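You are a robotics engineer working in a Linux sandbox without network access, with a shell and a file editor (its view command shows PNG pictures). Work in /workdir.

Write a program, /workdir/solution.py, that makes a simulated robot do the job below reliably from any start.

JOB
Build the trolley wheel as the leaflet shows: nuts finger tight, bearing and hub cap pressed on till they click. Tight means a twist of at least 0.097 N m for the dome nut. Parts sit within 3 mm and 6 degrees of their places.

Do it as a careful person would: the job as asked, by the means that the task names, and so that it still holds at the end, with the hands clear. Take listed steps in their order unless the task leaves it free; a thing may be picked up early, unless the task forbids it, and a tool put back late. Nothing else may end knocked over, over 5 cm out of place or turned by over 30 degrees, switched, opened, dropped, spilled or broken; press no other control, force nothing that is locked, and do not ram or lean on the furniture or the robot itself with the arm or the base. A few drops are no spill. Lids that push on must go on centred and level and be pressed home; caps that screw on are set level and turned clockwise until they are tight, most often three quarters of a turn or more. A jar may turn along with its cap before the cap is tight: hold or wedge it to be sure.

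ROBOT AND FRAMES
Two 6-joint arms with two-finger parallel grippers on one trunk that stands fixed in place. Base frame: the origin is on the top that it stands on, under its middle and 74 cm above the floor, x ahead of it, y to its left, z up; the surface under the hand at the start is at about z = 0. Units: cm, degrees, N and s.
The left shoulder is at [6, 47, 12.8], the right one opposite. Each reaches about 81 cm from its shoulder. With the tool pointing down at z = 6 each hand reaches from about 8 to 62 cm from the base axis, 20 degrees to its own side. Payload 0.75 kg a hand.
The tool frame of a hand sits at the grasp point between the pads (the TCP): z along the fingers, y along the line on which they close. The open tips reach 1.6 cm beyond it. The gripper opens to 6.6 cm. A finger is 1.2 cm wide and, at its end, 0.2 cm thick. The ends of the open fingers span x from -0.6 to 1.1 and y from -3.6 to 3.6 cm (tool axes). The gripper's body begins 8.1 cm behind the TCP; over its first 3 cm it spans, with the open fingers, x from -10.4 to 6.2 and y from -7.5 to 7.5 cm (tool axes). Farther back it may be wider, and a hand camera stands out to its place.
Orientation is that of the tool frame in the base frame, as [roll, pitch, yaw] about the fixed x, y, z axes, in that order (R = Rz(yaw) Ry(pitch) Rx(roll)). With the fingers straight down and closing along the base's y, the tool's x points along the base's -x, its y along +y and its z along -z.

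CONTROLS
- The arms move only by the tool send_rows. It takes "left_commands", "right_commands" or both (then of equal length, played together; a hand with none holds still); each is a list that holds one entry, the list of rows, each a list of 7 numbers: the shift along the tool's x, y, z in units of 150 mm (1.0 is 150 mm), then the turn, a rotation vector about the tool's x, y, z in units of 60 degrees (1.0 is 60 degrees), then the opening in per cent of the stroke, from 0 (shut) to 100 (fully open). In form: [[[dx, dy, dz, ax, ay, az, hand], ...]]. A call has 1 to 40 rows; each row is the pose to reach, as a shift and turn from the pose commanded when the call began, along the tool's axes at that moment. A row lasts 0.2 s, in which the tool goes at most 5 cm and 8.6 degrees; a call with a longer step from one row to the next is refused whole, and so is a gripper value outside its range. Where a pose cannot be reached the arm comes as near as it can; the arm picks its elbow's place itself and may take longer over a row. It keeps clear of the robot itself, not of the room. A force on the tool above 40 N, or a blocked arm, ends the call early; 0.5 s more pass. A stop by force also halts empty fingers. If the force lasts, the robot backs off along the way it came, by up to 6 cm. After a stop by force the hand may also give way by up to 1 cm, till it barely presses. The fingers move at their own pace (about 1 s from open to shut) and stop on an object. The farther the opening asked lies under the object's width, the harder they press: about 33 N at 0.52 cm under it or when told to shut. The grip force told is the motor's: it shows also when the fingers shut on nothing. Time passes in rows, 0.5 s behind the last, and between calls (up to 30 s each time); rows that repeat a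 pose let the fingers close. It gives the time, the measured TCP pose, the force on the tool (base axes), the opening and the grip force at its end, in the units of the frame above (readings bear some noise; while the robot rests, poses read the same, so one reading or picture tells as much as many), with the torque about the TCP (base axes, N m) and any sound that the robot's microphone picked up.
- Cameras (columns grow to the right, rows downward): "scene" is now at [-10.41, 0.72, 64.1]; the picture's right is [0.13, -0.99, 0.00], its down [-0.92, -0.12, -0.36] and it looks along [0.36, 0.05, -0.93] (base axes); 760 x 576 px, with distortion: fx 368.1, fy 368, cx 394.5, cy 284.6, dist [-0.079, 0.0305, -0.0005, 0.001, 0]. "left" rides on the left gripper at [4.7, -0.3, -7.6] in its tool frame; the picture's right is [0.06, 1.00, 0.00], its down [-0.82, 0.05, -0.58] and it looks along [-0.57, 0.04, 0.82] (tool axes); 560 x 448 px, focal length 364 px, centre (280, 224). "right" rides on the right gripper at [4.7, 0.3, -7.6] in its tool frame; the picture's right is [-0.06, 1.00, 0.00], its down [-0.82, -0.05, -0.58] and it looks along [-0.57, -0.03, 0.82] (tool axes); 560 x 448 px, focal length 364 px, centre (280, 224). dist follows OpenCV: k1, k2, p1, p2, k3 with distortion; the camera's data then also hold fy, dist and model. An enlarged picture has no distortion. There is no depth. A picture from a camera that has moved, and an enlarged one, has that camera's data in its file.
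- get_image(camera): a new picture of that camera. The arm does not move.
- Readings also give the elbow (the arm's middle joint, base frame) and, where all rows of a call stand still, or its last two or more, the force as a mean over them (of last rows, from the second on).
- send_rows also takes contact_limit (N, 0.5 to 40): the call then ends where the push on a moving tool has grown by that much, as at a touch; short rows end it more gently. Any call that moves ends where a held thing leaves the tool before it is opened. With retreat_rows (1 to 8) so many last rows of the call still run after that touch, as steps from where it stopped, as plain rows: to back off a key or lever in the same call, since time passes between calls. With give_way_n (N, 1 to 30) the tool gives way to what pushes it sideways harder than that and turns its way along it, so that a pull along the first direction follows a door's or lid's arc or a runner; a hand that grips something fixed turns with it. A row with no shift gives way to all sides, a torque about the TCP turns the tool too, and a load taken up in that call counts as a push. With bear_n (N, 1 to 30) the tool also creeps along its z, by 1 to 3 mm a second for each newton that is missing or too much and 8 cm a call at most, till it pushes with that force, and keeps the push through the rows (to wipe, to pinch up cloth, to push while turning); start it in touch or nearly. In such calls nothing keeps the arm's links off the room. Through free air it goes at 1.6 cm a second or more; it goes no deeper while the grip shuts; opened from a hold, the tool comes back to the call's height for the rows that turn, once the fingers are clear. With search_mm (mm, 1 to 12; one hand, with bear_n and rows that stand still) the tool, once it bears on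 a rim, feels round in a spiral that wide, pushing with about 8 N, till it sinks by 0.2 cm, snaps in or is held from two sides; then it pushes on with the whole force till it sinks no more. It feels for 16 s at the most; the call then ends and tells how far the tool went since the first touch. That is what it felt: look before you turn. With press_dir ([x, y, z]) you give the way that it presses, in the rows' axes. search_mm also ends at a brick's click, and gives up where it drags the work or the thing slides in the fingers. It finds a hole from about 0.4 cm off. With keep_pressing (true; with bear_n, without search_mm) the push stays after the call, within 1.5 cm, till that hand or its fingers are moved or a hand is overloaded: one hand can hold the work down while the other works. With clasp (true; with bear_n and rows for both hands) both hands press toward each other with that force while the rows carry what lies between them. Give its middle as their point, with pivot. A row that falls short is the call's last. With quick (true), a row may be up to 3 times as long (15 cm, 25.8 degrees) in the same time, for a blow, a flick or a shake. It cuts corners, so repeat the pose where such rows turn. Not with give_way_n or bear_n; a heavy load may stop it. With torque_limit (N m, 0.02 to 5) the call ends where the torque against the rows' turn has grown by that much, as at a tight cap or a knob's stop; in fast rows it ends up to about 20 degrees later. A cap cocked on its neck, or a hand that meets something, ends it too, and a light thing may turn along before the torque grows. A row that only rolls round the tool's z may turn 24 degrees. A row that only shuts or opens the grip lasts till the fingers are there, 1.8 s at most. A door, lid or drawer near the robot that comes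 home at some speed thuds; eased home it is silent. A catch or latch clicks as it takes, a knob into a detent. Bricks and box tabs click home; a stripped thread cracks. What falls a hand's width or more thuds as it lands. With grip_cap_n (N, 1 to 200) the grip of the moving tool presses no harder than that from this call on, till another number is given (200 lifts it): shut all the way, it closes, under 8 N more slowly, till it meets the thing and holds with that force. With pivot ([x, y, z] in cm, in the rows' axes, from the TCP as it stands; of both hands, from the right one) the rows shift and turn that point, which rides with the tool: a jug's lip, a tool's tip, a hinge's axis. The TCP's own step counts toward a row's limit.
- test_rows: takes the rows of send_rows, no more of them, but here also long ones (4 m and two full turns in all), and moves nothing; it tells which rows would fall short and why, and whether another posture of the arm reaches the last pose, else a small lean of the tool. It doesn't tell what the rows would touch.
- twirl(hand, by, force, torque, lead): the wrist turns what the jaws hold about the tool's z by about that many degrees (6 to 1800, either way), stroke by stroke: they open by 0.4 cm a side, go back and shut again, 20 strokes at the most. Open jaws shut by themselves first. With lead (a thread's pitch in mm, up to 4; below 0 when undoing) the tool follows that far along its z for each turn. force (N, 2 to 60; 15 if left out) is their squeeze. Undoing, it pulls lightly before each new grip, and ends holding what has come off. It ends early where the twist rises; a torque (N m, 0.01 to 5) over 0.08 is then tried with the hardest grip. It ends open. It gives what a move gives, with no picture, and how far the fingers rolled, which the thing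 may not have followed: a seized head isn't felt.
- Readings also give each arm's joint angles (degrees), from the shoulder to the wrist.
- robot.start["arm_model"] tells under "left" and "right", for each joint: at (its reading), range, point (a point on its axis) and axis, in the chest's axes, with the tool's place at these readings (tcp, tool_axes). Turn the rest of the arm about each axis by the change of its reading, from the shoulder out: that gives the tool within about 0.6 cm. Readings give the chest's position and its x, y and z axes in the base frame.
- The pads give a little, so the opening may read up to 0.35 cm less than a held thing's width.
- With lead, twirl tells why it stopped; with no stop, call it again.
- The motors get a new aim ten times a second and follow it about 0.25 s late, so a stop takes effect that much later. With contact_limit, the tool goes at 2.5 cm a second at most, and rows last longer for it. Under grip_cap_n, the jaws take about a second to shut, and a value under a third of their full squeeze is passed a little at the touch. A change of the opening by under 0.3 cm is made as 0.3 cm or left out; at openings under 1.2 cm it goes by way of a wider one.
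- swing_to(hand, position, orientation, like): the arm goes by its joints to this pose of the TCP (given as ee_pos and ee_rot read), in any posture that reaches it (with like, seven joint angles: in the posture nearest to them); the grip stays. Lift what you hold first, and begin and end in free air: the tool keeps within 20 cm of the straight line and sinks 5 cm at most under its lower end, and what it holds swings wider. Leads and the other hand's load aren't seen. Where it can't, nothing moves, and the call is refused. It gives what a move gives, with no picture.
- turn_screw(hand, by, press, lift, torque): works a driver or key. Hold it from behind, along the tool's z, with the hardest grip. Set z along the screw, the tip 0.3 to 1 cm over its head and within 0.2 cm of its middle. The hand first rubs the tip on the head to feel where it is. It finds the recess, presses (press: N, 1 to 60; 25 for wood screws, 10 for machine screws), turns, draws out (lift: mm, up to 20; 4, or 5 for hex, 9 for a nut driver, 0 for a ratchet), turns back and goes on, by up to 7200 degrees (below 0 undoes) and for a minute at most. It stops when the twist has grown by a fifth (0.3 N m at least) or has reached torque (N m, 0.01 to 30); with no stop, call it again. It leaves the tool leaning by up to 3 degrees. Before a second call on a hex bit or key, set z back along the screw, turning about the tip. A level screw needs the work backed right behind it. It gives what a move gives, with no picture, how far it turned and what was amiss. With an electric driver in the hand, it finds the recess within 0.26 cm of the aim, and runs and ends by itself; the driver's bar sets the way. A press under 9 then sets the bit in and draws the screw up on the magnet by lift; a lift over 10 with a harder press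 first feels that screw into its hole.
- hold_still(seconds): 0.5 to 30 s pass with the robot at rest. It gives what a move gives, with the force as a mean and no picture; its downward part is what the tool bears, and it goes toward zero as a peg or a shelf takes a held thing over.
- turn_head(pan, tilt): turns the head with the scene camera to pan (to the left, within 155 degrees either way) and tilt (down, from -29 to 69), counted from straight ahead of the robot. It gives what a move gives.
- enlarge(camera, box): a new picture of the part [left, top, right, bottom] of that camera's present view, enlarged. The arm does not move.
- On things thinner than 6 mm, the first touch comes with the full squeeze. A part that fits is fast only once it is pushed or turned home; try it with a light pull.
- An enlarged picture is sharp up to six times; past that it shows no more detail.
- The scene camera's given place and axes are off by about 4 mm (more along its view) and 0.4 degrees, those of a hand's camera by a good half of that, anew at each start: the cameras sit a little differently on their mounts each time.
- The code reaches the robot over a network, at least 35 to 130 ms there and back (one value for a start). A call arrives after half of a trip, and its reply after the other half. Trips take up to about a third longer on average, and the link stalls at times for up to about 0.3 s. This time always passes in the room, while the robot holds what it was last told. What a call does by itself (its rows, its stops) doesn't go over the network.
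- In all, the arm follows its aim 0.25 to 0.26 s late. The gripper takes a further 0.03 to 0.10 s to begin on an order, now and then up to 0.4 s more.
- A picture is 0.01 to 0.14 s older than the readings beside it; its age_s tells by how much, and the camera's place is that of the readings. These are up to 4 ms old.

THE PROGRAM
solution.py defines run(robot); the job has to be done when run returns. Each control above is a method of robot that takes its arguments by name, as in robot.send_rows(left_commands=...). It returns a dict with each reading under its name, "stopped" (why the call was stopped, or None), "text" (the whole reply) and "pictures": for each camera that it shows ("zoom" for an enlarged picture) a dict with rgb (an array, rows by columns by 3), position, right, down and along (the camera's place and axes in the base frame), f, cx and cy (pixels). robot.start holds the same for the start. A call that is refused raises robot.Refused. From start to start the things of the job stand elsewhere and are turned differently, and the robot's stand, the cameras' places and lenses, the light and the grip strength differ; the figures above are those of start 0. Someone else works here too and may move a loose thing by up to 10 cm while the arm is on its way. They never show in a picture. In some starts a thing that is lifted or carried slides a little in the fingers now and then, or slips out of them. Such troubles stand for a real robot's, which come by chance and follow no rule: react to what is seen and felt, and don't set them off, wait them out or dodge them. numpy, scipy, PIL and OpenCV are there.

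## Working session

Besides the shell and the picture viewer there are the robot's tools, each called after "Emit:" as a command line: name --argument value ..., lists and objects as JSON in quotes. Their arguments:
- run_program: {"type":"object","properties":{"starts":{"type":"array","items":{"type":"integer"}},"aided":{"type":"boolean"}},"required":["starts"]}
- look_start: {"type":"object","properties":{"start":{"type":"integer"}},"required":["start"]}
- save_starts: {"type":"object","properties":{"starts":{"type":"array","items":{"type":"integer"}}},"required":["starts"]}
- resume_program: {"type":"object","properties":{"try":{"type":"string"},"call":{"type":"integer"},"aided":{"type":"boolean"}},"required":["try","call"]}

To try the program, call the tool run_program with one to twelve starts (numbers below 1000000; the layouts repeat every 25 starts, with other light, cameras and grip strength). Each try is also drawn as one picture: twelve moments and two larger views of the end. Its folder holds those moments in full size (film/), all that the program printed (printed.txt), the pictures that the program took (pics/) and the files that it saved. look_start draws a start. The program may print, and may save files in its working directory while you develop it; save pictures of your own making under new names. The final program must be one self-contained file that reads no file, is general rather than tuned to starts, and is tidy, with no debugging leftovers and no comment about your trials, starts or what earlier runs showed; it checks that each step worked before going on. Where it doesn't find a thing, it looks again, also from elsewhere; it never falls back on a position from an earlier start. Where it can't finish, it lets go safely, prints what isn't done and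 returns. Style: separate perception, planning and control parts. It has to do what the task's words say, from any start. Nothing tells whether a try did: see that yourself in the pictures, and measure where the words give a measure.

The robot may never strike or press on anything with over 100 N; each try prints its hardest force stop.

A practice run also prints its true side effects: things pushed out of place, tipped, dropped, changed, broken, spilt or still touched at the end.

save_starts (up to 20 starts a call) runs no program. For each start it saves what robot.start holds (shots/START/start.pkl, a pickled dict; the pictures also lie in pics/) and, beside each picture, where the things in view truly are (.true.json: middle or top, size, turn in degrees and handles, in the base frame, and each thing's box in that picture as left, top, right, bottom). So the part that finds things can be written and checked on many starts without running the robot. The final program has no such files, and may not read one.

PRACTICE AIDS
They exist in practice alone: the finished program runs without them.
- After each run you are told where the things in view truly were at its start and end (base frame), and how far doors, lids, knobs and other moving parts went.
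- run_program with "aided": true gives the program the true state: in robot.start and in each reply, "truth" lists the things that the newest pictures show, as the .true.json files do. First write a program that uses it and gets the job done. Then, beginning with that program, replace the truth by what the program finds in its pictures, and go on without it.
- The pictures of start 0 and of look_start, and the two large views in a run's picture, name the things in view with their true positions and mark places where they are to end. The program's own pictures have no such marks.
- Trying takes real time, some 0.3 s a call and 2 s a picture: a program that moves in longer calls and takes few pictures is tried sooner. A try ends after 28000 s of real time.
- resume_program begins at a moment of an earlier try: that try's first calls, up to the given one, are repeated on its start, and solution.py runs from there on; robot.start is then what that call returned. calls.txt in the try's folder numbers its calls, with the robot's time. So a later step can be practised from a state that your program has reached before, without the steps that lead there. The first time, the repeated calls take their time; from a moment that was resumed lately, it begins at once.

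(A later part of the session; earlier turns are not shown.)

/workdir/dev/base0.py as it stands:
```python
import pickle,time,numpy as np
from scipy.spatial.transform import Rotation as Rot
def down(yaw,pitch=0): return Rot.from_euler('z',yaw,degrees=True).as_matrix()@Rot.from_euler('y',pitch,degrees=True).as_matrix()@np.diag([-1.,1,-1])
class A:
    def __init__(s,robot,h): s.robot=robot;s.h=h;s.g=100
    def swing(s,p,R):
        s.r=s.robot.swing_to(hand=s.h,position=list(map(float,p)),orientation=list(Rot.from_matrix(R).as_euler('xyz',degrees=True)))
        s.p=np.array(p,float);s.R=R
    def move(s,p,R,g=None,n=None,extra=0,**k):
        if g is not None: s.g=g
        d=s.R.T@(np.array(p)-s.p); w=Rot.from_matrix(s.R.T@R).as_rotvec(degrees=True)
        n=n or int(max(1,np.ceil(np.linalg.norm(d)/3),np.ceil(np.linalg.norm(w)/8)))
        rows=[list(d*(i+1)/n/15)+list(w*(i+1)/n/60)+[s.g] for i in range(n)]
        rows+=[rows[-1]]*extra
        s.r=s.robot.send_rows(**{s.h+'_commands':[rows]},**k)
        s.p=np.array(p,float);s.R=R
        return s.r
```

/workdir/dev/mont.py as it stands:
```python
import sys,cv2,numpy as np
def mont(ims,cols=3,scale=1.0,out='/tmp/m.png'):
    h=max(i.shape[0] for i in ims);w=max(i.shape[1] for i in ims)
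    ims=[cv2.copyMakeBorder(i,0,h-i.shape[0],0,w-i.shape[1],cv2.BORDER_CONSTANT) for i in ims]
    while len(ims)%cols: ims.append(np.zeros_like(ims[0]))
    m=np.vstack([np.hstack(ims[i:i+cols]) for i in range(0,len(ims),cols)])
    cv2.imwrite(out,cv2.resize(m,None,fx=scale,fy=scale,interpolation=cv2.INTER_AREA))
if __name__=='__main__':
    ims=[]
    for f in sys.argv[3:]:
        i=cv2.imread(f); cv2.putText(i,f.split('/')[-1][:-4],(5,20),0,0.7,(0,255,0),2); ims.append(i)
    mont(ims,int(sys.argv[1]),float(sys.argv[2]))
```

Emit:
run_program --starts '[3,4]' --aided true

```text
start 3: the program ran to its end; ended at 77 s after 77 calls; force stops 0; side effects: none; picture: runs/004_start3/film.png
truly, at the start (base frame, cm): studded rim half middle [22.0, -2.0, 3.0], turned -26.0 degrees; trolley tyre middle [23.3, 24.4, 2.5], turned -89.0 degrees; outer rim half middle [24.9, -20.1, 2.0], turned -52.0 degrees; spacer tube middle [26.5, -37.5, 3.4], turned -84.0 degrees; dome nut middle [4.2, -8.8, 0.9], turned -51.0 degrees; dome nut middle [5.3, -16.0, 0.9], turned -96.0 degrees; dome nut middle [7.1, -25.9, 0.9], turned -90.0 degrees; dome nut middle [11.8, -35.3, 0.9], turned -53.0 degrees; wheel bearing middle [9.4, -8.7, 0.4], turned -58.0 degrees; hub cap middle [12.8, -26.5, 0.7], turned -106.0 degrees; peg block middle [26.5, -37.5, 1.2], turned -84.0 degrees; leaflet middle [49.7, 10.4, 13.3], turned -97.0 degrees
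truly, at the end (base frame, cm): studded rim half middle [22.0, -2.0, 3.0], turned -26.0 degrees; trolley tyre middle [23.3, 24.4, 2.5], turned -89.0 degrees; outer rim half middle [24.9, -20.1, 2.0], turned -52.0 degrees; spacer tube middle [26.5, -37.5, 3.4], turned -84.0 degrees; dome nut middle [4.2, -8.8, 0.9], turned -51.0 degrees; dome nut middle [5.3, -16.0, 0.9], turned -96.0 degrees; dome nut middle [7.1, -25.9, 0.9], turned -90.0 degrees; dome nut middle [11.8, -35.3, 0.9], turned -53.0 degrees; wheel bearing middle [9.4, -8.7, 0.4], turned -58.0 degrees; hub cap middle [12.8, -26.5, 0.7], turned -106.0 degrees; peg block middle [26.5, -37.5, 1.2], turned -84.0 degrees; leaflet middle [49.7, 10.4, 13.3], turned -97.0 degrees

start 4: the program ran to its end; ended at 75 s after 77 calls; force stops 0; side effects: none; picture: runs/004_start4/film.png
truly, at the start (base frame, cm): studded rim half middle [18.1, 5.9, 3.0], turned 162.0 degrees; trolley tyre middle [21.6, -22.6, 2.5], turned 126.0 degrees; outer rim half middle [7.2, 25.2, 2.0], turned 169.0 degrees; spacer tube middle [19.7, 42.3, 3.4], turned 109.0 degrees; dome nut middle [34.2, 18.9, 0.9], turned 113.0 degrees; dome nut middle [28.6, 30.8, 0.9], turned 91.0 degrees; dome nut middle [30.2, 19.1, 0.9], turned 103.0 degrees; dome nut middle [34.7, 25.4, 0.9], turned 109.0 degrees; wheel bearing middle [17.5, 27.1, 0.4], turned 81.0 degrees; hub cap middle [29.3, 36.5, 0.7], turned 95.0 degrees; peg block middle [19.7, 42.3, 1.2], turned 109.0 degrees
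truly, at the end (base frame, cm): studded rim half middle [18.4, 6.8, 3.0], turned 165.0 degrees; trolley tyre middle [21.6, -22.6, 2.5], turned 126.0 degrees; outer rim half middle [7.2, 25.2, 2.0], turned 169.0 degrees; spacer tube middle [19.7, 42.3, 3.4], turned 109.0 degrees; dome nut middle [34.2, 18.9, 0.9], turned 113.0 degrees; dome nut middle [28.6, 30.8, 0.9], turned 91.0 degrees; dome nut middle [30.2, 19.1, 0.9], turned 103.0 degrees; dome nut middle [34.7, 25.4, 0.9], turned 109.0 degrees; wheel bearing middle [17.5, 27.1, 0.4], turned 81.0 degrees; hub cap middle [29.3, 36.5, 0.7], turned 95.0 degrees; peg block middle [19.7, 42.3, 1.2], turned 109.0 degrees; leaflet middle [-18.1, 4.7, 13.3], turned 88.0 degrees
```

```bash
cd /workdir; python3 dev/mont.py 4 0.85 $(ls runs/004_start3/pics/*_zoom.png)
```

```text
(no output)
```

View /tmp/m.png

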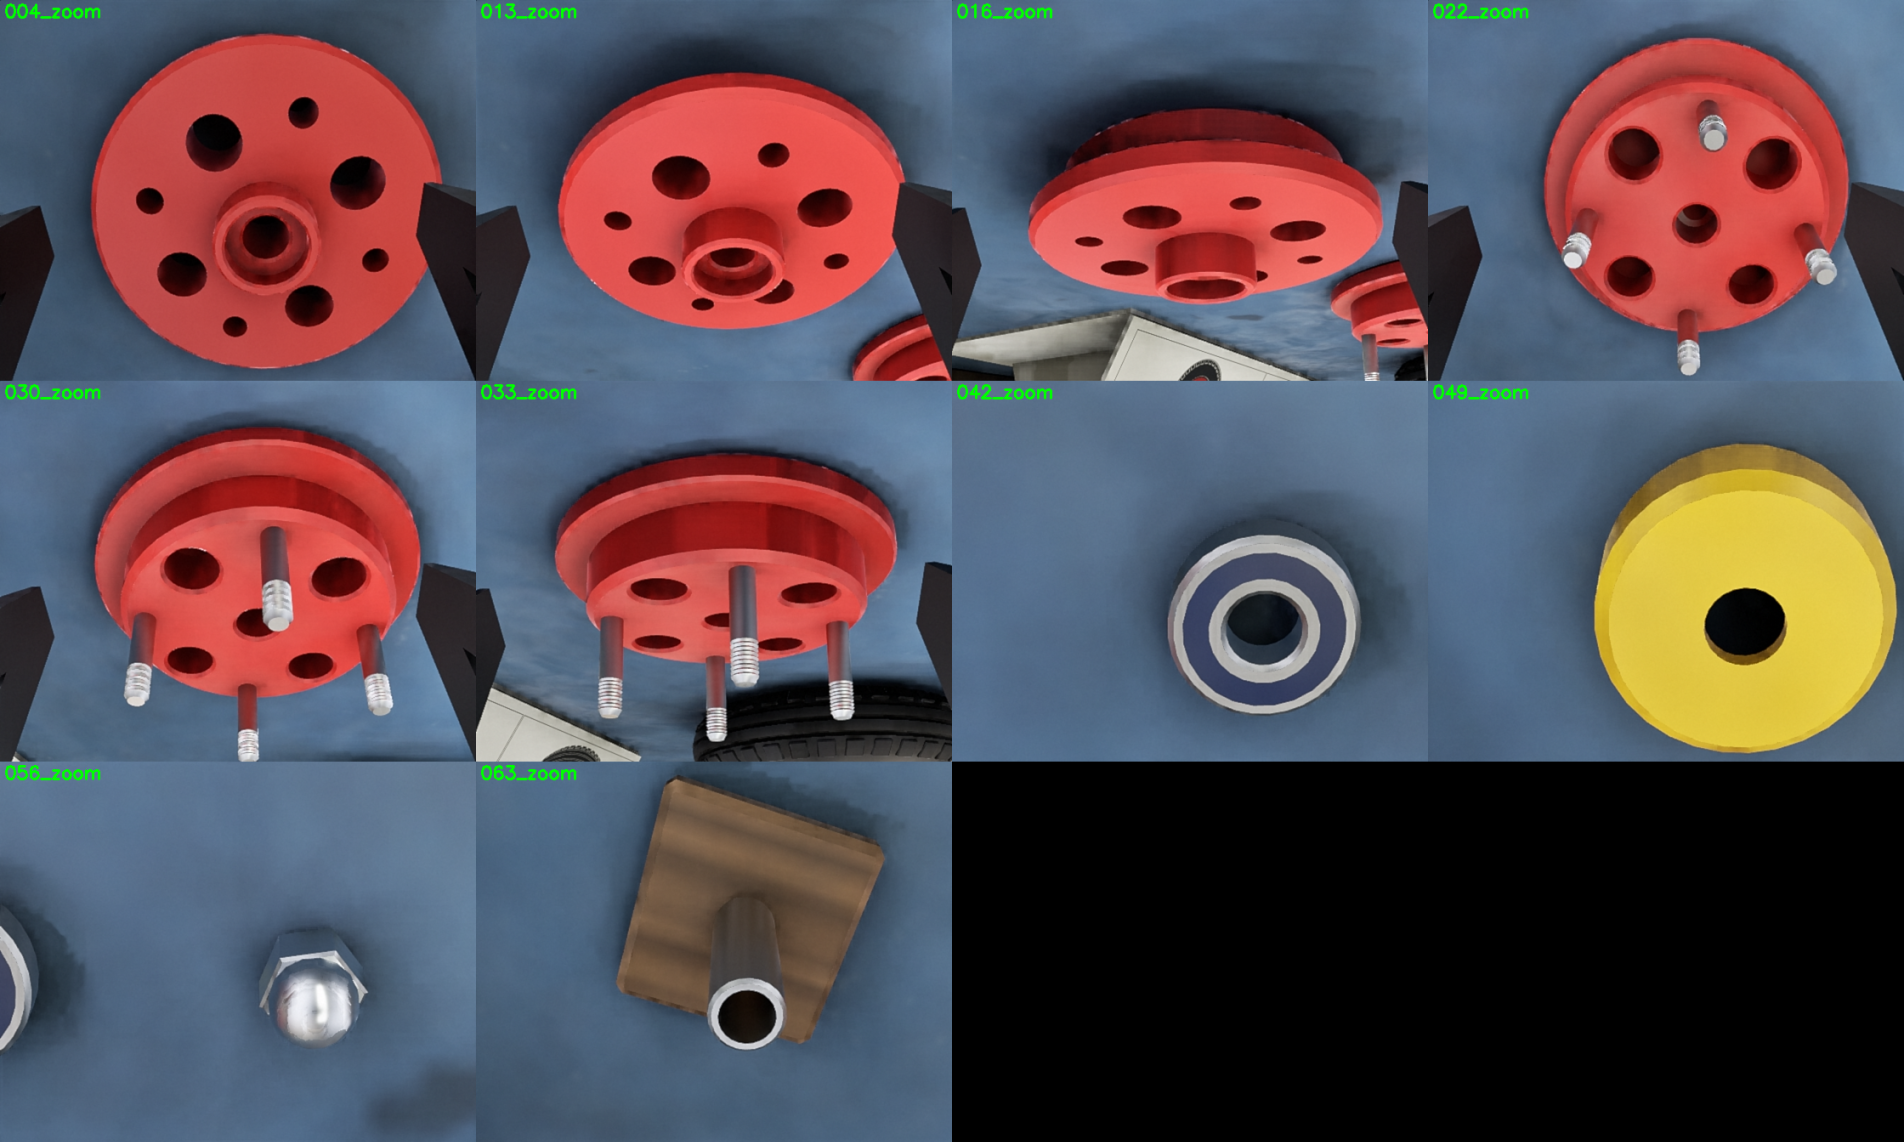

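```bash
cd /workdir; cat > dev/geo.py <<'EOF'
import pickle,numpy as np,cv2,sys
from scipy.spatial.transform import Rotation as Rot
from scipy.optimize import least_squares
sys.path.insert(0,'dev')
def camT(p):
    T=np.eye(4); M=np.c_[p['right'],p['down'],p['along']]; u,s,v=np.linalg.svd(M); T[:3,:3]=u@v; T[:3,3]=p['position']; return T
def proj(p,X): return np.stack([p['f']*X[...,0]/X[...,2]+p['cx'],p['f']*X[...,1]/X[...,2]+p['cy']],-1)
def ap(T,X): return X@T[:3,:3].T+T[:3,3]
def exp(v):
    T=np.eye(4);T[:3,:3]=Rot.from_rotvec(v[:3]).as_matrix();T[:3,3]=v[3:];return T
def circ(c,n=48):
    a=np.arange(n)*2*np.pi/n
    return np.c_[c[0]+c[3]*np.cos(a),c[1]+c[3]*np.sin(a),np.full(n,c[2])],np.c_[-np.sin(a),np.cos(a),0*a]
def ring(r,z,rad,ph): return [(r*np.cos(a),r*np.sin(a),z,rad) for a in np.radians(ph+90*np.arange(4))]
def samp(im,uv): return cv2.remap(im,uv[...,0].astype('f4'),uv[...,1].astype('f4'),cv2.INTER_LINEAR,borderMode=cv2.BORDER_REPLICATE)
def search(p,im,T,X,t,w,sign):
    uv=proj(p,ap(T,X)); d=proj(p,ap(T,X+0.01*t))-uv; o=proj(p,ap(T,X+0.01*np.c_[t[:,1],-t[:,0],t[:,2]]))-uv
    n=np.c_[d[:,1],-d[:,0]]; n/=np.linalg.norm(n,axis=1)[:,None]; n*=np.sign((n*o).sum(1))[:,None]
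    s=np.arange(-w,w+.01,.5); pr=samp(im,uv[:,None]+s[None,:,None]*n[:,None])
    g=(pr[:,2:]-pr[:,:-2]); g=np.abs(g) if sign==0 else g*sign
    i=np.clip(g.argmax(1),1,g.shape[1]-2); k=np.arange(len(i)); a,b,c=g[k,i-1],g[k,i],g[k,i+1]
    off=s[i+1]+.5*np.clip(.5*(a-c)/np.minimum(a-2*b+c,-1e-6),-1,1)
    H,W=im.shape; ok=(uv[:,0]>w)&(uv[:,0]<W-w)&(uv[:,1]>w)&(uv[:,1]<H-w)
    return uv+off[:,None]*n,n,b*ok
def coarse(p,z,c0,holes):
    T=np.linalg.inv(camT(p)); g=np.arange(-100,101)*.1
    X=np.stack([*np.meshgrid(g+c0[0],g+c0[1]),np.full((201,201),z)],-1)
    f=p['rgb'].astype('f4'); red=np.clip((f[...,0]-np.maximum(f[...,1],f[...,2])-40)/50,0,1)*np.clip((f[...,0]-120)/50,0,1)
    top=samp(red,proj(p,ap(T,X))); best=(-9,)
    gx,gy=np.meshgrid(np.arange(-48,49)*.1,np.arange(-48,49)*.1)
    for y in range(0,90,5):
        c,s=np.cos(np.radians(y)),np.sin(np.radians(y)); x_,y_=c*gx+s*gy,-s*gx+c*gy
        t=np.zeros_like(gx)
        for h in holes:
            d=np.hypot(x_-h[0],y_-h[1]); t+=-1.*(d<h[3])+0.8*((d>h[3])&(d<h[3]*1.5))
        m=cv2.matchTemplate(top,t.astype('f4'),cv2.TM_CCORR); _,v,_,l=cv2.minMaxLoc(m)
        if v>best[0]: best=(v,y,g[l[0]+48]+c0[0],g[l[1]+48]+c0[1])
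    O=exp(np.r_[0,0,np.radians(best[1]),best[2],best[3],0])
    return T@O
def draw(p,T,cs,k=2):
    im=cv2.resize(p['rgb'][...,::-1],None,fx=k,fy=k,interpolation=cv2.INTER_CUBIC)
    for c in cs:
        for u in proj(p,ap(T,circ(c,60 if c[3]>2 else 20)[0])): cv2.circle(im,tuple(np.round(((u+.5)*k-.5)*16).astype(int)),14,(0,255,0),-1,cv2.LINE_AA,4)
    return im
EOF
cat > dev/g1.py <<'EOF'
from geo import *
from mont import mont
name=sys.argv[1]
V=[]
for d in ('004_start3','004_start4'):
    log,st=pickle.load(open(f'runs/{d}/log.pkl','rb'))
    t=[t for t in st['truth'] if t['name']==name][0]
    for e in log:
        if e['name']==name: e['t']=t;e['d']=d; V.append(e)
if name[0]=='o':
    g0=dict(zf=2.6,rb=3.2,Rb=.9,rs=3.7,Rs=.5,Ro=5.6)
    def model(g): return [(c,1) for c in ring(g['rb'],2.6,g['Rb'],45)+ring(3.7,2.6,g['Rs'],0)]+[((0,0,2.6,g['Ro']),0)]
    hz=2.6
else:
    g0=dict(rb=3.2,Rb=.9,Rc=.75,zs=6.,Rt=.28,rs=3.7)
    def model(g): return [(c,1) for c in ring(3.2,2.4,g['Rb'],45)+[(0,0,2.4,g['Rc'])]]
    hz=2.4
keys=list(g0); g=dict(g0)
for e in V:
    p=e['pic']; e['T']=coarse(p,hz,e['t']['centre'],[c for c,s in model(g) if s]); e['im']=cv2.GaussianBlur(p['rgb'][...,0].astype('f4'),(0,0),.7)
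for w in (10,6,4,3,2,2):
    for e in V:
        e['m']=[search(e['pic'],e['im'],e['T'],*circ(c),w,s) for c,s in model(g)]
    def res(x,E,gg):
        T=E['T']@exp(x); r=[]
        for (c,s),(q,n,b) in zip(model(gg),E['m']):
            r.append(((proj(E['pic'],ap(T,circ(c)[0]))-q)*n).sum(1)*(b>(8 if s else 3)))
        return np.concatenate(r)
    if w>4:
        for e in V: e['T']=e['T']@exp(least_squares(res,np.zeros(6),args=(e,g),loss='cauchy',f_scale=w/4).x)
    else:
        f=lambda x:np.concatenate([res(x[6*i:6*i+6],e,dict(zip(keys,x[6*len(V):]))) for i,e in enumerate(V)])
        s=least_squares(f,np.r_[np.zeros(6*len(V)),[g[k] for k in keys]],loss='cauchy',f_scale=.4,max_nfev=12)
        for i,e in enumerate(V): e['T']=e['T']@exp(s.x[6*i:6*i+6])
        g=dict(zip(keys,s.x[6*len(V):])); print({k:round(v,3) for k,v in g.items()},np.median(np.abs(s.fun[s.fun!=0])))
for e in V:
    O=camT(e['pic'])@e['T']; print(e['d'],e['h'],round(e['pic']['f']),(O[:3,3]-[*e['t']['centre'][:2],0]).round(2),np.degrees(O[:2,2]).round(1),round((np.degrees(np.arctan2(O[1,0],O[0,0]))-e['t']['yaw']+45)%90-45,1))
pickle.dump([(e['pic'],e['T'],e['r'],e['h'],e['t'],e['d']) for e in V],open(f'/tmp/V{name[0]}.pkl','wb'))
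EOF
cd /workdir; time PYTHONPATH=dev python3 dev/g1.py 'outer rim half'; PYTHONPATH=dev python3 dev/g1.py 'studded rim half'
```

```text
Traceback (most recent call last):
  File "/workdir/dev/g1.py", line 1, in <module>
    from geo import *
  File "/workdir/dev/geo.py", line 1, in <module>
    import pickle,numpy as np,cv2,sys
ModuleNotFoundError: No module named 'cv2'

real	0m0.199s
user	0m0.218s
sys	0m0.016s
Traceback (most recent call last):
  File "/workdir/dev/g1.py", line 1, in <module>
    from geo import *
  File "/workdir/dev/geo.py", line 1, in <module>
    import pickle,numpy as np,cv2,sys
ModuleNotFoundError: No module named 'cv2'
```

```bash
cd /workdir; echo $PYTHONPATH; time python3 dev/g1.py 'outer rim half'; python3 dev/g1.py 'studded rim half'
```

```text
{'zf': np.float64(2.6), 'rb': np.float64(3.186), 'Rb': np.float64(0.822), 'rs': np.float64(3.7), 'Rs': np.float64(0.42), 'Ro': np.float64(5.557)} 0.47343727785147005
{'zf': np.float64(2.697), 'rb': np.float64(3.13), 'Rb': np.float64(0.809), 'rs': np.float64(3.859), 'Rs': np.float64(0.406), 'Ro': np.float64(5.441)} 0.21542403756648346
{'zf': np.float64(-1462.257), 'rb': np.float64(3.13), 'Rb': np.float64(0.809), 'rs': np.float64(-4787.581), 'Rs': np.float64(0.41), 'Ro': np.float64(5.456)} 0.18792088311022997
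{'zf': np.float64(-1462.169), 'rb': np.float64(3.13), 'Rb': np.float64(0.809), 'rs': np.float64(-4787.683), 'Rs': np.float64(0.41), 'Ro': np.float64(5.448)} 0.18937206787176988
004_start3 right 364 [-0.51  0.45  1.14] [-0.1 -1.5] -1.9
004_start3 right 651 [-0.52  0.45  1.19] [-0.2 -1.6] -1.9
004_start3 right 364 [-0.87  0.86  0.94] [ 0.4 -1.9] -2.0
004_start3 right 364 [0.14 0.5  0.99] [-0.8 -1.7] -2.0
004_start3 right 364 [-0.58 -0.16  1.21] [-0.2 -1.7] -2.1
004_start3 right 651 [-0.6  -0.17  1.24] [-0.2 -1.8] -2.0
004_start3 right 364 [2.36 3.33 0.24] [-0.6 -0.5] -44.9
004_start3 right 740 [-0.54 -0.53  1.08] [-0.1 -1.8] -2.0
004_start3 right 364 [-0.39  0.72  1.02] [ 0.1 -1.3] -1.7
004_start4 left 364 [1.17 1.38 0.55] [-2.1 -2.6] -0.6
004_start4 left 651 [1.18 1.36 0.57] [-2.2 -2.1] -0.5
004_start4 left 364 [1.66 1.1  0.39] [-2.5 -2.1] -0.8
004_start4 left 364 [0.57 0.69 0.46] [-1.5 -1.9] -0.8
004_start4 left 364 [ 1.03  1.4  -0.17] [-1.8 -2. ] -0.3
004_start4 left 651 [ 1.04  1.41 -0.13] [-1.9 -1.8] -0.2
004_start4 left 364 [ 0.9   1.42 -0.54] [-1.7 -2. ] 0.0
004_start4 left 740 [ 0.9   1.5  -0.47] [-1.8 -2. ] 0.1
004_start4 left 364 [1.23 0.84 1.07] [-2.5 -1.3] -1.0
{'rb': np.float64(0.257), 'Rb': np.float64(0.831), 'Rc': np.float64(0.722), 'zs': np.float64(2.547), 'Rt': np.float64(-3.709), 'rs': np.float64(-0.717)} 0.2461896936023284
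{'rb': np.float64(0.257), 'Rb': np.float64(0.833), 'Rc': np.float64(0.725), 'zs': np.float64(2.547), 'Rt': np.float64(-3.709), 'rs': np.float64(-0.717)} 0.1671903317836691
{'rb': np.float64(0.257), 'Rb': np.float64(0.833), 'Rc': np.float64(0.725), 'zs': np.float64(2.507), 'Rt': np.float64(-3.686), 'rs': np.float64(-10.074)} 0.1544591852754149
{'rb': np.float64(0.257), 'Rb': np.float64(0.833), 'Rc': np.float64(0.725), 'zs': np.float64(2.369), 'Rt': np.float64(-3.641), 'rs': np.float64(-43.3)} 0.15554279851538674
004_start3 right 364 [-0.52  0.69  0.78] [ 0.4 -1.8] -1.1
004_start3 right 651 [-0.54  0.68  0.82] [ 0.3 -1.7] -1.1
004_start3 right 364 [-0.95  0.83  0.62] [ 0.8 -1.8] -1.2
004_start3 right 364 [-0.26  0.67  0.65] [ 0.1 -1.7] -1.2
004_start3 right 364 [-0.33  0.15  0.94] [ 0.3 -1.6] -1.6
004_start3 right 651 [-0.34  0.15  0.97] [ 0.3 -1.7] -1.6
004_start3 right 364 [-2.75 -4.56  1.27] [1.4 4.6] -7.7
004_start3 right 740 [-1.39 -3.11  0.76] [-1.3  0.6] 13.9
004_start3 right 364 [-0.49  0.84  0.57] [ 0.5 -1.6] -0.8
004_start3 left 364 [-0.02  1.32  0.17] [ 1.3 -1.5] 2.5
004_start3 left 364 [0.17 1.21 0.16] [ 1.4 -1.6] 2.5
004_start3 left 364 [-0.17  1.06  0.14] [ 1.4 -1.4] 2.5
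004_start3 left 364 [ 0.19  1.41 -0.35] [ 1.9 -1.4] 2.7
004_start3 left 364 [0.1  1.18 0.49] [ 0.9 -1.5] 1.9
004_start4 left 364 [0.61 1.02 0.34] [-1.9 -2.7] 0.4
004_start4 left 651 [0.62 1.01 0.38] [-1.9 -2.3] 0.4
004_start4 left 364 [1.13 0.97 0.25] [-2.3 -2.3] 0.3
004_start4 left 364 [0.41 1.15 0.3 ] [-1.9 -2.2] 4.3
004_start4 left 364 [ 0.56  1.95 -0.16] [-1.3 -2.3] 2.1
004_start4 left 651 [ 0.59  1.93 -0.17] [-1.4 -2. ] 2.2
004_start4 left 364 [ 0.27  1.73 -0.66] [-1.  -2.1] 1.6
004_start4 left 740 [ 0.26  1.81 -0.6 ] [-1.1 -2. ] 1.8
004_start4 left 364 [0.91 1.73 0.67] [-2.5 -2.3] 2.8
004_start4 right 364 [1.53 0.52 0.33] [-3.7  1.9] 5.3
004_start4 right 364 [1.49 0.68 0.36] [-4.   1.6] 5.4
004_start4 right 364 [1.38 0.56 0.2 ] [-4.   1.6] 5.3
004_start4 right 364 [0.57 0.59 0.04] [-3.9  2. ] 6.7
004_start4 right 364 [ 1.34 -0.38 -0.67] [-3.1  4.1] 4.2
real	0m39.218s
user	0m44.308s
sys	0m0.416s
```

```bash
cd /workdir; cat > dev/hough.py <<'EOF'
from geo import *
def hough(V,rr,zz,cxy=(0,0),ch=None):
    acc=np.zeros((len(zz),len(rr)),'f4'); a=np.arange(90)*2*np.pi/90
    for p,T in V:
        f=p['rgb'].astype('f4'); f=np.log(f+25)
        gx=cv2.Sobel(cv2.GaussianBlur(f,(0,0),.8),-1,1,0); gy=cv2.Sobel(cv2.GaussianBlur(f,(0,0),.8),-1,0,1)
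        G=np.minimum(np.sqrt((gx**2+gy**2).sum(2)),0.8).astype('f4')
        R,Z=np.meshgrid(rr,zz)
        for t in a:
            X=np.stack([cxy[0]+R*np.cos(t),cxy[1]+R*np.sin(t),Z],-1)
            acc+=samp(G,proj(p,ap(T,X)))
    return acc
def show(acc,rr,zz,k=2):
    from scipy.ndimage import maximum_filter,gaussian_filter
    h=acc-gaussian_filter(acc,10)
    m=(maximum_filter(h,11)==h); ys,xs=np.nonzero(m); o=np.argsort(-h[ys,xs])[:16]
    print([(float(round(rr[xs[i]],2)),float(round(zz[ys[i]],2)),int(h[ys[i],xs[i]])) for i in o])
    im=cv2.applyColorMap(np.clip(255*(acc-acc.min())/(acc.max()-acc.min()),0,255).astype('u1')[::-1],cv2.COLORMAP_INFERNO)
    return cv2.resize(im,None,fx=k,fy=k)
if __name__=='__main__':
    from mont import mont
    ims=[]
    for n in 'os':
        V=pickle.load(open(f'/tmp/V{n}.pkl','rb'))
        V=[(v[0],v[1]) for i,v in enumerate(V) if v[0]['f']>400 and not (n=='s' and i==7)]
        rr=np.arange(.3,6.2,.01);zz=np.arange(-.4,4.4,.01)
        ims.append(show(hough(V,rr,zz),rr,zz,1))
        if n=='s':
            for c in ring(3.7,0,0,0)[:2]:
                rr=np.arange(.1,.7,.01);zz=np.arange(2,6.6,.01); show(hough(V,rr,zz,c[:2]),rr,zz)
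    mont(ims,2,1)
EOF
python3 dev/hough.py
```

```text
[(5.53, 2.44, 128), (5.3, 2.59, 123), (1.26, 3.85, 104), (1.61, 3.85, 88), (1.52, 3.93, 77), (1.58, 2.56, 77), (0.74, 3.01, 60), (5.53, 1.85, 56), (0.66, 3.13, 52), (1.13, 3.29, 36), (1.25, 3.17, 32), (0.68, 3.25, 31), (0.57, 3.43, 30), (0.83, 3.15, 29), (1.17, 3.41, 28), (0.37, 3.86, 27)]
[(0.86, 2.52, 118), (4.36, 2.52, 97), (4.6, 2.28, 91), (0.74, 2.42, 86), (5.6, 0.73, 72), (5.51, 0.86, 43), (4.61, 0.9, 41), (5.55, 0.97, 40), (5.69, 0.56, 38), (0.44, 1.05, 29), (5.66, 0.24, 28), (0.46, 0.8, 26), (0.35, 2.75, 25), (0.3, 1.95, 24), (0.51, 0.68, 23), (5.6, 0.05, 19)]
[(0.29, 5.86, 51), (0.32, 2.47, 50), (0.42, 5.57, 45), (0.4, 5.65, 42), (0.43, 5.42, 41), (0.41, 2.64, 33), (0.42, 5.13, 32), (0.42, 5.0, 31), (0.41, 4.64, 31), (0.31, 4.51, 30), (0.13, 4.42, 28), (0.42, 4.81, 28), (0.2, 4.48, 27), (0.43, 2.8, 27), (0.3, 6.5, 26), (0.46, 2.9, 26)]
[(0.31, 5.74, 61), (0.34, 4.53, 48), (0.31, 2.47, 37), (0.44, 5.58, 35), (0.34, 4.82, 28), (0.47, 4.68, 27), (0.34, 4.97, 27), (0.34, 4.73, 26), (0.34, 5.03, 26), (0.32, 5.37, 26), (0.1, 2.28, 24), (0.33, 5.2, 22), (0.21, 6.51, 21), (0.45, 2.56, 21), (0.33, 2.71, 20), (0.46, 4.82, 20)]
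```

View /tmp/m.png

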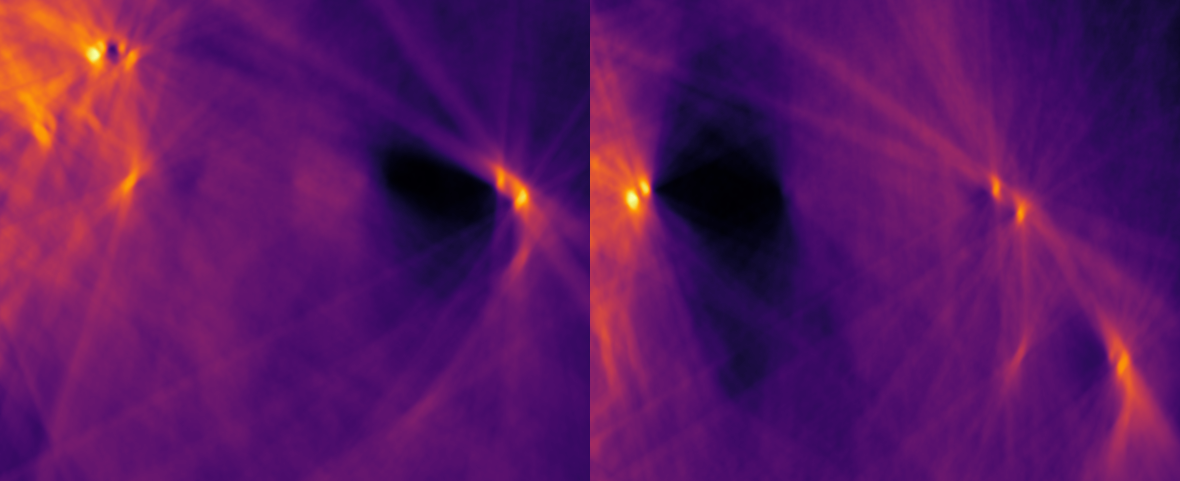

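```bash
cd /workdir; cat > /tmp/f.py <<'EOF'
import sys; sys.path.insert(0,'dev')
from geo import *
from mont import mont
log,st=pickle.load(open('runs/004_start3/log.pkl','rb'))
ims=[]
for e in log:
    if e['name'] in('fingers','trolley tyre'):
        p=e['pic']; im=p['rgb'][...,::-1].copy()
        im=(255*(im/255.)**.6).astype('u1'); ims.append(im); print(e['r'][e['h']+'_width'])
        r=e['r'];h=e['h']; E=np.eye(4);E[:3,:3]=Rot.from_euler('xyz',r[h+'_ee_rot'],degrees=True).as_matrix();E[:3,3]=r[h+'_ee_pos']
        print((np.linalg.inv(E)@camT(p)).round(3)[:3].tolist())
mont(ims,3,1)
EOF
python3 /tmp/f.py
```

```text
3.29
[[-0.059, -0.816, -0.575, 4.72], [0.998, -0.048, -0.035, 0.296], [0.001, -0.576, 0.818, -7.585]]
1.3
[[-0.06, -0.816, -0.574, 4.711], [0.998, -0.048, -0.035, 0.309], [0.001, -0.576, 0.818, -7.584]]
0.0
[[-0.059, -0.816, -0.575, 4.705], [0.998, -0.048, -0.035, 0.274], [0.001, -0.576, 0.817, -7.574]]
6.59
[[0.059, -0.816, -0.574, 4.858], [0.998, 0.048, 0.035, -0.359], [-0.001, -0.576, 0.818, -7.444]]
6.59
[[0.059, -0.816, -0.575, 4.812], [0.998, 0.047, 0.035, -0.342], [-0.001, -0.576, 0.818, -7.492]]
```

View /tmp/m.png

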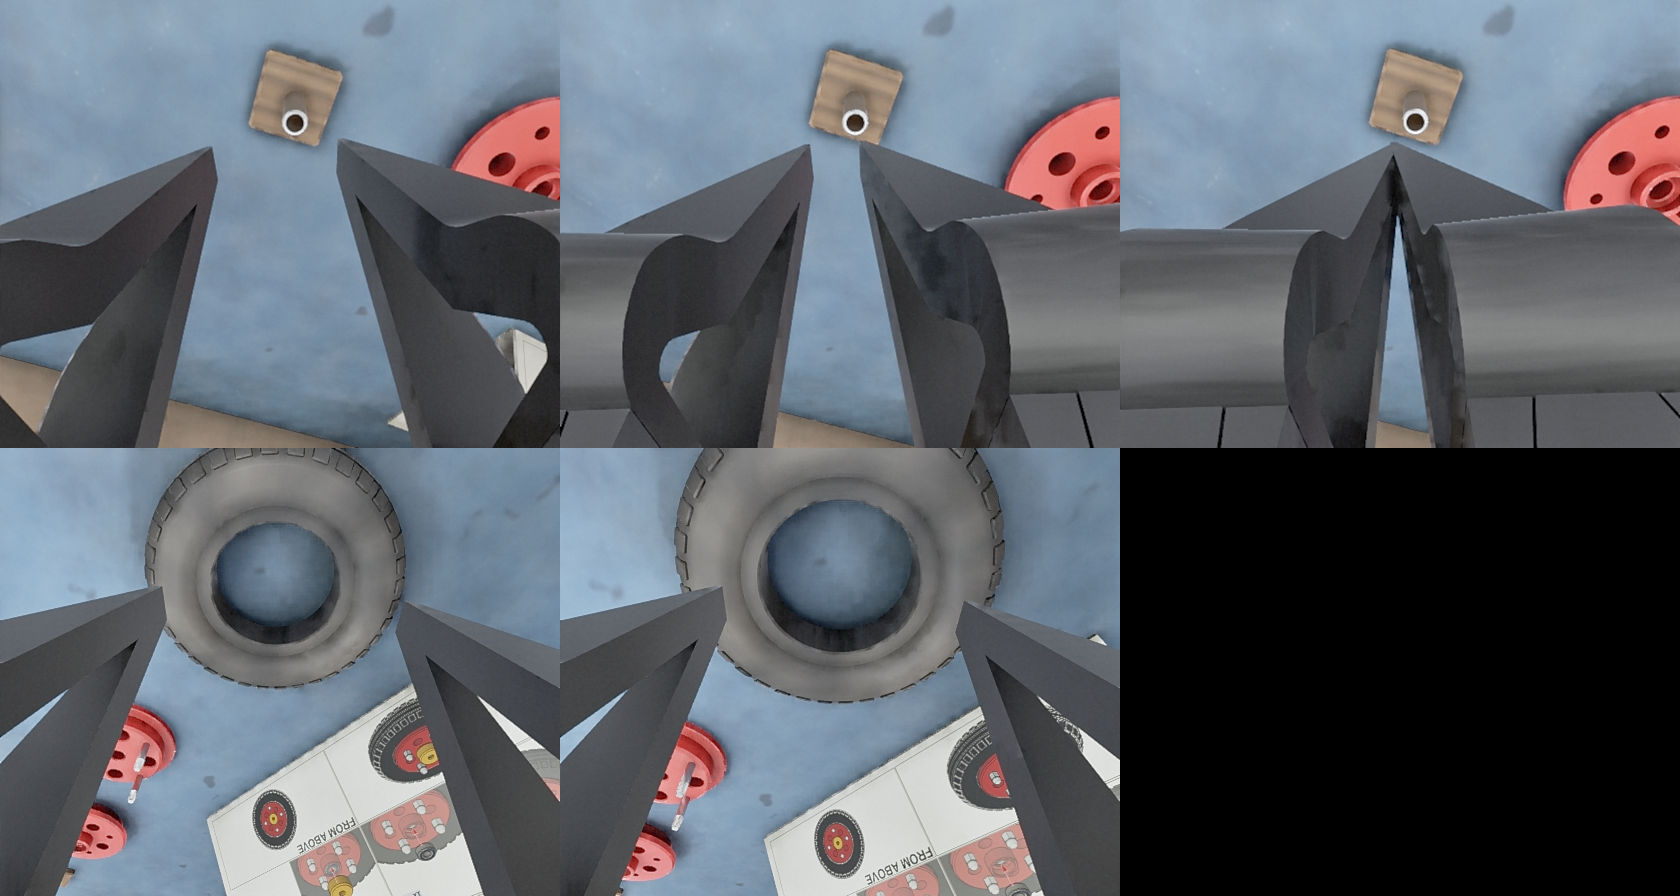

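```bash
cd /workdir; mkdir -p src; cat > src/a_base.py <<'EOF'
"""Builds the trolley wheel: tyre, outer rim half, four dome nuts, spacer tube, bearing, hub cap.

Lengths are in cm. A pose is a 4 x 4 matrix. The file has four parts: geometry, perception,
control and planning.
"""
import cv2
import numpy as np
from scipy.spatial.transform import Rotation

# ======================================================================================
# Geometry
# ======================================================================================
UP = np.array([0.0, 0.0, 1.0])


def pose(position=(0, 0, 0), rotation=None):
    result = np.eye(4)
    result[:3, 3] = position
    if rotation is not None:
        result[:3, :3] = rotation
    return result


def turn(rotvec):
    return Rotation.from_rotvec(rotvec).as_matrix()


def turn_z(degrees):
    return turn([0, 0, np.radians(degrees)])


def turn_y(degrees):
    return turn([0, np.radians(degrees), 0])


def rotvec_of(rotation):
    return Rotation.from_matrix(rotation).as_rotvec()


def inverse(frame):
    return pose(-frame[:3, :3].T @ frame[:3, 3], frame[:3, :3].T)


def apply(frame, points):
    return np.asarray(points, float) @ frame[:3, :3].T + frame[:3, 3]


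def nudge(step):
    """The pose for a small step: a shift followed by a rotation vector in radians."""
    return pose(step[:3], turn(step[3:]))


def difference(goal, now):
    """The shift and rotation vector from one pose to another, in the axes they are given in."""
    return np.r_[goal[:3, 3] - now[:3, 3], rotvec_of(goal[:3, :3] @ now[:3, :3].T)]


def raised(frame, height):
    return pose([0, 0, height]) @ frame


def heading(vector):
    return float(np.degrees(np.arctan2(vector[1], vector[0])))


def direction(degrees):
    return np.array([np.cos(np.radians(degrees)), np.sin(np.radians(degrees)), 0.0])


def wrap(angle, period=360.0):
    return (angle + period / 2) % period - period / 2


def yaw_of(frame):
    return heading(frame[:3, 0])


def tilt_of(frame):
    return float(np.degrees(np.arccos(min(1.0, abs(frame[2, 2])))))


def flat_distance(a, b):
    return float(np.hypot(a[0] - b[0], a[1] - b[1]))


def standing(position, yaw=0.0):
    """The pose of a part that stands upright."""
    return pose(position, turn_z(yaw))


def pointing_down(position, facing, pitch=0.0):
    """The pose of a tool with its fingers down and its camera looking towards `facing`."""
    return pose(position, turn_z(facing) @ turn_y(pitch) @ np.diag([-1.0, 1.0, -1.0]))


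def facing_of(tool):
    return heading(tool[:3, 1]) - 90.0


EOF
cat > src/b_edges.py <<'EOF'
# ======================================================================================
# Perception: pictures and edge fitting
# ======================================================================================
class Picture:
    """One picture with its camera. `camera` is the camera's pose in the base frame."""

    def __init__(self, data):
        self.rgb = np.asarray(data["rgb"], np.float32)
        self.height, self.width = self.rgb.shape[:2]
        self.focal = np.array([data["f"], data.get("fy", data["f"])], float)
        self.centre = np.array([data["cx"], data["cy"]], float) - 0.5
        self.dist = data.get("dist")
        u, _, v = np.linalg.svd(np.c_[data["right"], data["down"], data["along"]])
        self.camera = pose(data["position"], u @ v)
        self.hidden = np.zeros((self.height, self.width), np.float32)
        self._channels = {}

    def project(self, points):
        """Pixels of points given in the camera's frame."""
        depth = np.maximum(points[..., 2:], 0.5)
        xy = np.clip(points[..., :2] / depth, -3, 3)
        if self.dist is not None:
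            k1, k2, p1, p2, k3 = self.dist
            x, y = xy[..., 0], xy[..., 1]
            r2 = x * x + y * y
            gain = 1 + r2 * (k1 + r2 * (k2 + r2 * k3))
            xy = np.stack([x * gain + 2 * p1 * x * y + p2 * (r2 + 2 * x * x),
                           y * gain + p1 * (r2 + 2 * y * y) + 2 * p2 * x * y], -1)
        return xy * self.focal + self.centre

    def pixels(self, points):
        """Pixels of points given in the base frame."""
        return self.project(apply(inverse(self.camera), points))

    def shows(self, pixels, margin=1.0):
        u, v = pixels[..., 0], pixels[..., 1]
        inside = (u > margin) & (u < self.width - 1 - margin) & (v > margin) & (v < self.height - 1 - margin)
        return inside & (sample(self.hidden, pixels) < 0.01)

    def hide(self, points):
        """Marks the outline of points in the camera's frame as blocked from view."""
        hull = cv2.convexHull(self.project(points).astype(np.float32))
        cv2.fillConvexPoly(self.hidden, np.round(hull).astype(np.int32), 1.0)

    def channel(self, name):
        if name not in self._channels:
            r, g, b = cv2.split(cv2.GaussianBlur(self.rgb, (0, 0), 0.7))
            self._channels[name] = {
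                "R": lambda: r,
                "grey": lambda: (r + g + b) / 3,
                "red": lambda: r - (g + b) / 2,
                "yellow": lambda: (r + g) / 2 - b,
                "blue": lambda: b - 0.6 * r,
                "log": lambda: 100 * np.log((r + g + b) / 3 + 20),
            }[name]()
        return self._channels[name]


def sample(image, pixels):
    shape = pixels.shape[:-1]
    grid = np.asarray(pixels, np.float32).reshape(-1, shape[-1], 2)
    values = cv2.remap(image, grid[..., 0], grid[..., 1], cv2.INTER_LINEAR, borderMode=cv2.BORDER_REPLICATE)
    return values.reshape(shape + image.shape[2:])


class Edge:
    """Points along an edge of a part. `sign` tells whether `channel` rises (1) or falls (-1)
    towards `outward`; 0 takes either."""

    def __init__(self, points, along, outward, channel, sign, weight=1.0):
        self.points, self.along, self.outward = points, along, outward
        self.channel, self.sign, self.weight = channel, sign, weight

    def only(self, keep):
        return Edge(self.points[keep], self.along[keep], self.outward[keep], self.channel, self.sign, self.weight)


def spokes(count):
    angle = (np.arange(count) + 0.5) * 2 * np.pi / count
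    return np.c_[np.cos(angle), np.sin(angle), np.zeros(count)]


def circle(centre, radius, channel, sign, count=32, weight=1.0):
    out = spokes(count)
    return Edge(np.asarray(centre) + radius * out, np.cross(UP, out), out, channel, sign, weight)


def outline(eye, profile, channel, sign, count=96, weight=1.0):
    """The silhouette of a turned part with a convex (radius, height) profile, seen from `eye`."""
    out = spokes(count)
    radius, height = np.asarray(profile, float).T
    slope = (radius - (out @ eye)[:, None]) / np.maximum(eye[2] - height, 0.1)
    pick = slope.argmax(1)
    points = out * radius[pick, None] + UP * height[pick, None]
    return Edge(points, np.cross(UP, out), out, channel, sign, weight)


def segment(start, end, outward, channel, sign, count=8, weight=1.0):
    start, end = np.asarray(start, float), np.asarray(end, float)
    share = ((np.arange(count) + 0.5) / count)[:, None]
    along = (end - start) / np.linalg.norm(end - start)
    return Edge(start + share * (end - start), np.tile(along, (count, 1)), np.tile(outward, (count, 1)),
                channel, sign, weight)


def match_edge(picture, place, edge, reach):
    """Looks across an edge, `reach` pixels each way, for where the picture has it.
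    Gives the points in view, their pixels as found, the normals and the edge's contrast there."""
    pixels = picture.project(apply(place, edge.points))
    along = picture.project(apply(place, edge.points + 0.01 * edge.along)) - pixels
    outward = picture.project(apply(place, edge.points + 0.01 * edge.outward)) - pixels
    normal = along[:, ::-1] * [1, -1] / (np.linalg.norm(along, axis=1, keepdims=True) + 1e-9)
    normal *= np.sign((normal * outward).sum(1, keepdims=True))
    offsets = np.arange(-reach - 1.0, reach + 1.01, 0.5)
    line = pixels[:, None] + offsets[:, None] * normal[:, None]
    side = normal[:, None, ::-1] * [1, -1]
    image = picture.channel(edge.channel)
    values = (sample(image, line - side) + sample(image, line) + sample(image, line + side)) / 3
    rise = values[:, 2:] - values[:, :-2]
    rise = rise * edge.sign if edge.sign else np.abs(rise)
    peak = (rise[:, 1:-1] >= rise[:, 2:]) & (rise[:, 1:-1] >= rise[:, :-2])
    merit = np.where(peak, rise[:, 1:-1], 0) * (1 - 0.5 * (offsets[2:-2] / (reach + 0.5)) ** 2)
    best = merit.argmax(1) + 1
    rows = np.arange(len(best))
    before, top, after = rise[rows, best - 1], rise[rows, best], rise[rows, best + 1]
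    shift = offsets[best + 1] + 0.25 * np.clip((before - after) / np.minimum(before - 2 * top + after, -1e-6), -2, 2)
    found = pixels + shift[:, None] * normal
    seen = picture.shows(pixels, 2) & picture.shows(found, 2)
    contrast = np.where(merit.max(1) > 0, top, 0)
    return edge.points[seen], found[seen], normal[seen], contrast[seen]


class Fit:
    """A part as fitted in a picture: `place` is its pose in the camera's frame, `share` the part
    of its edge points in view that were found, `count` their number."""

    def __init__(self, picture, place, share, count):
        self.picture, self.place, self.share, self.count = picture, place, share, count

    @property
    def pose(self):
        return self.picture.camera @ self.place


def fit_edges(picture, guess, edges_of, leeway, reach, faint=3.0):
    """Refines the pose `guess` (camera frame) of a part whose edges, for an eye at some point in the
    part's frame, are given by `edges_of`. `leeway` is how far the guess may be off along and about
    the part's axes (cm, degrees); `reach` is how far edges are first sought (cm)."""
    leeway = np.r_[leeway[:3], np.radians(leeway[3:])]
    scale = picture.focal[0] / np.linalg.norm(guess[:3, 3])
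    reaches = [max(2.0, reach * scale)]
    while reaches[-1] > 2.0:
        reaches.append(max(2.0, reaches[-1] * 0.6))
    step, share, count = np.zeros(6), 0.0, 0
    for pixels in [reaches[0]] + reaches + [2.0]:
        place = guess @ nudge(step)
        edges = [edge for edge in edges_of(inverse(place)[:3, 3]) if len(edge.points)]
        matches = [match_edge(picture, place, edge, round(pixels)) for edge in edges]
        if sum(len(match[0]) for match in matches) < 12:
            return Fit(picture, place, 0.0, 0)
        points, found, normal, contrast = (np.concatenate(column) for column in zip(*matches))
        trust = np.concatenate([edge.weight * np.clip(match[3] / (3 * faint), 0, 1) * (match[3] > faint)
                                for edge, match in zip(edges, matches)])

        def misses(at):
            return ((picture.project(apply(guess @ nudge(at), points)) - found) * normal).sum(1)

        for _ in range(4):
            miss = misses(step)
            slope = np.stack([(misses(step + 1e-4 * axis) - miss) / 1e-4 for axis in np.eye(6)], 1)
            weight = trust / (1 + (miss / (0.25 * pixels)) ** 2) ** 2 / (0.5 * pixels) ** 2
            step = step - np.linalg.solve(slope.T @ (weight[:, None] * slope) + np.diag(leeway ** -2),
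                                          slope.T @ (weight * miss) + step / leeway ** 2)
        good = (np.abs(misses(step)) < 1.0) & (contrast > faint)
        share, count = float(good.mean()), int(good.sum())
    return Fit(picture, guess @ nudge(step), share, count)


EOF
cat > src/c_parts.py <<'EOF'
# ======================================================================================
# Perception: the parts' shapes. Each part's frame is at the middle of its underside.
# ======================================================================================
RIM_FACE = 2.6
STUD_TOP = 6.0
STUD_PLACES = [3.9 * direction(90 * k) for k in range(4)]
HOLE_PLACES = [3.3 * direction(90 * k + 45) for k in range(4)]


def studded_edges(eye):
    edges = [circle(place + 2.5 * UP, 0.86, "R", 1) for place in HOLE_PLACES]
    edges.append(circle(2.5 * UP, 0.75, "R", 1))
    edges += [circle(place + STUD_TOP * UP, 0.29, "grey", 0, 12, 0.3) for place in STUD_PLACES]
    edges.append(outline(eye, [(5.8, 0.1), (5.8, 0.75)], "red", -1, weight=0.5))
    return edges


def outer_edges(eye):
    edges = [circle(place + RIM_FACE * UP, 0.85, "R", 1) for place in HOLE_PLACES]
    edges += [circle(place + RIM_FACE * UP, 0.435, "R", 1, 20) for place in STUD_PLACES]
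    edges.append(outline(eye, [(5.8, 1.8), (5.8, 2.42), (5.58, 2.6)], "red", -1))
    return edges


EOF
cat > dev/lib.py <<'EOF'
import glob,pickle,sys
for _f in sorted(glob.glob('/workdir/src/[a-y]_*.py')): exec(compile(open(_f).read(),_f,'exec'))
sys.path.insert(0,'/workdir/dev')
from mont import mont
np.set_printoptions(precision=2,suppress=True,linewidth=170)
def draw(pic,place=None,edges_of=None,k=1,im=None,col=(0,255,0)):
    if im is None:
        im=pic.rgb[...,::-1].copy(); im[...,0]+=60*pic.hidden
        im=cv2.resize(np.clip(im,0,255).astype('u1'),None,fx=k,fy=k,interpolation=cv2.INTER_CUBIC)
    if place is not None:
        for e in edges_of(inverse(place)[:3,3]):
            for u in pic.project(apply(place,e.points)): cv2.circle(im,tuple(int(v) for v in np.round(((u+.5)*k-.5)*16)),12,col,-1,cv2.LINE_AA,4)
    return im
EOF
cat dev/base0.py > solution.py; cat >> solution.py <<'EOF'
def run(robot):
    log=[]
    T={}
    for t in robot.start['truth']: T.setdefault(t['name'],np.array(t['centre']))
    side='right' if T['outer rim half'][1]<0 else 'left'
    def sh(h): return np.array([6,47 if h=='left' else -47])
    def az(h,p): d=p[:2]-sh(h); return np.degrees(np.arctan2(d[1],d[0]))
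    a=A(robot,side); c=T['studded rim half']; y=az(side,c)
    def rec(tag,pic=True,r=None):
        log.append(dict(tag=tag,h=side,r=r or a.r,p=a.p.copy(),R=a.R.copy(),pic=robot.get_image(camera=a.h)['pictures'][a.h] if pic else None))
    a.swing([c[0],c[1],22],down(y)); rec('swing',False)
    p0=np.array([c[0],c[1],12.])-down(y)[:,0]*-0.5
    a.move(p0,down(y)); rec('down')
    for i in range(5): rec('hold',i==4,robot.hold_still(seconds=1+i))
    for ax in range(3):
        d=down(y)[:,ax]
        for s in (0.5,1.0,0.7,0.4,0.,-0.5,-1.0,-0.7,-0.4,0):
            a.move(p0+s*d,down(y),extra=1); rec(f'ax{ax} {s}')
        for i in range(2): rec('hold',False,robot.hold_still(seconds=2))
    for pi,ro in ((3,0),(0,0),(-3,0),(0,0),(0,3),(0,0),(0,-3),(0,0)):
        a.move(p0,down(y,pi)@Rot.from_euler('x',ro,degrees=True).as_matrix(),extra=1); rec(f'rot {pi} {ro}')
    for dy in (-45,-90,-45,0,45,0):
        s=1 if side=='right' else -1
        a.move(p0,down(y+s*dy),extra=1); rec(f'yaw {s*dy}')
    c=T['outer rim half']; y=az(side,c)
    a.move([c[0],c[1],16],down(y),extra=1); rec('outer')
    for dy,z in ((0,9),(60,9),(-60,9)):
        a.move([c[0],c[1],z],down(y+dy),extra=1); rec('outer')
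    pickle.dump((log,robot.start),open('log.pkl','wb'))
EOF
```

```text
(no output)
```

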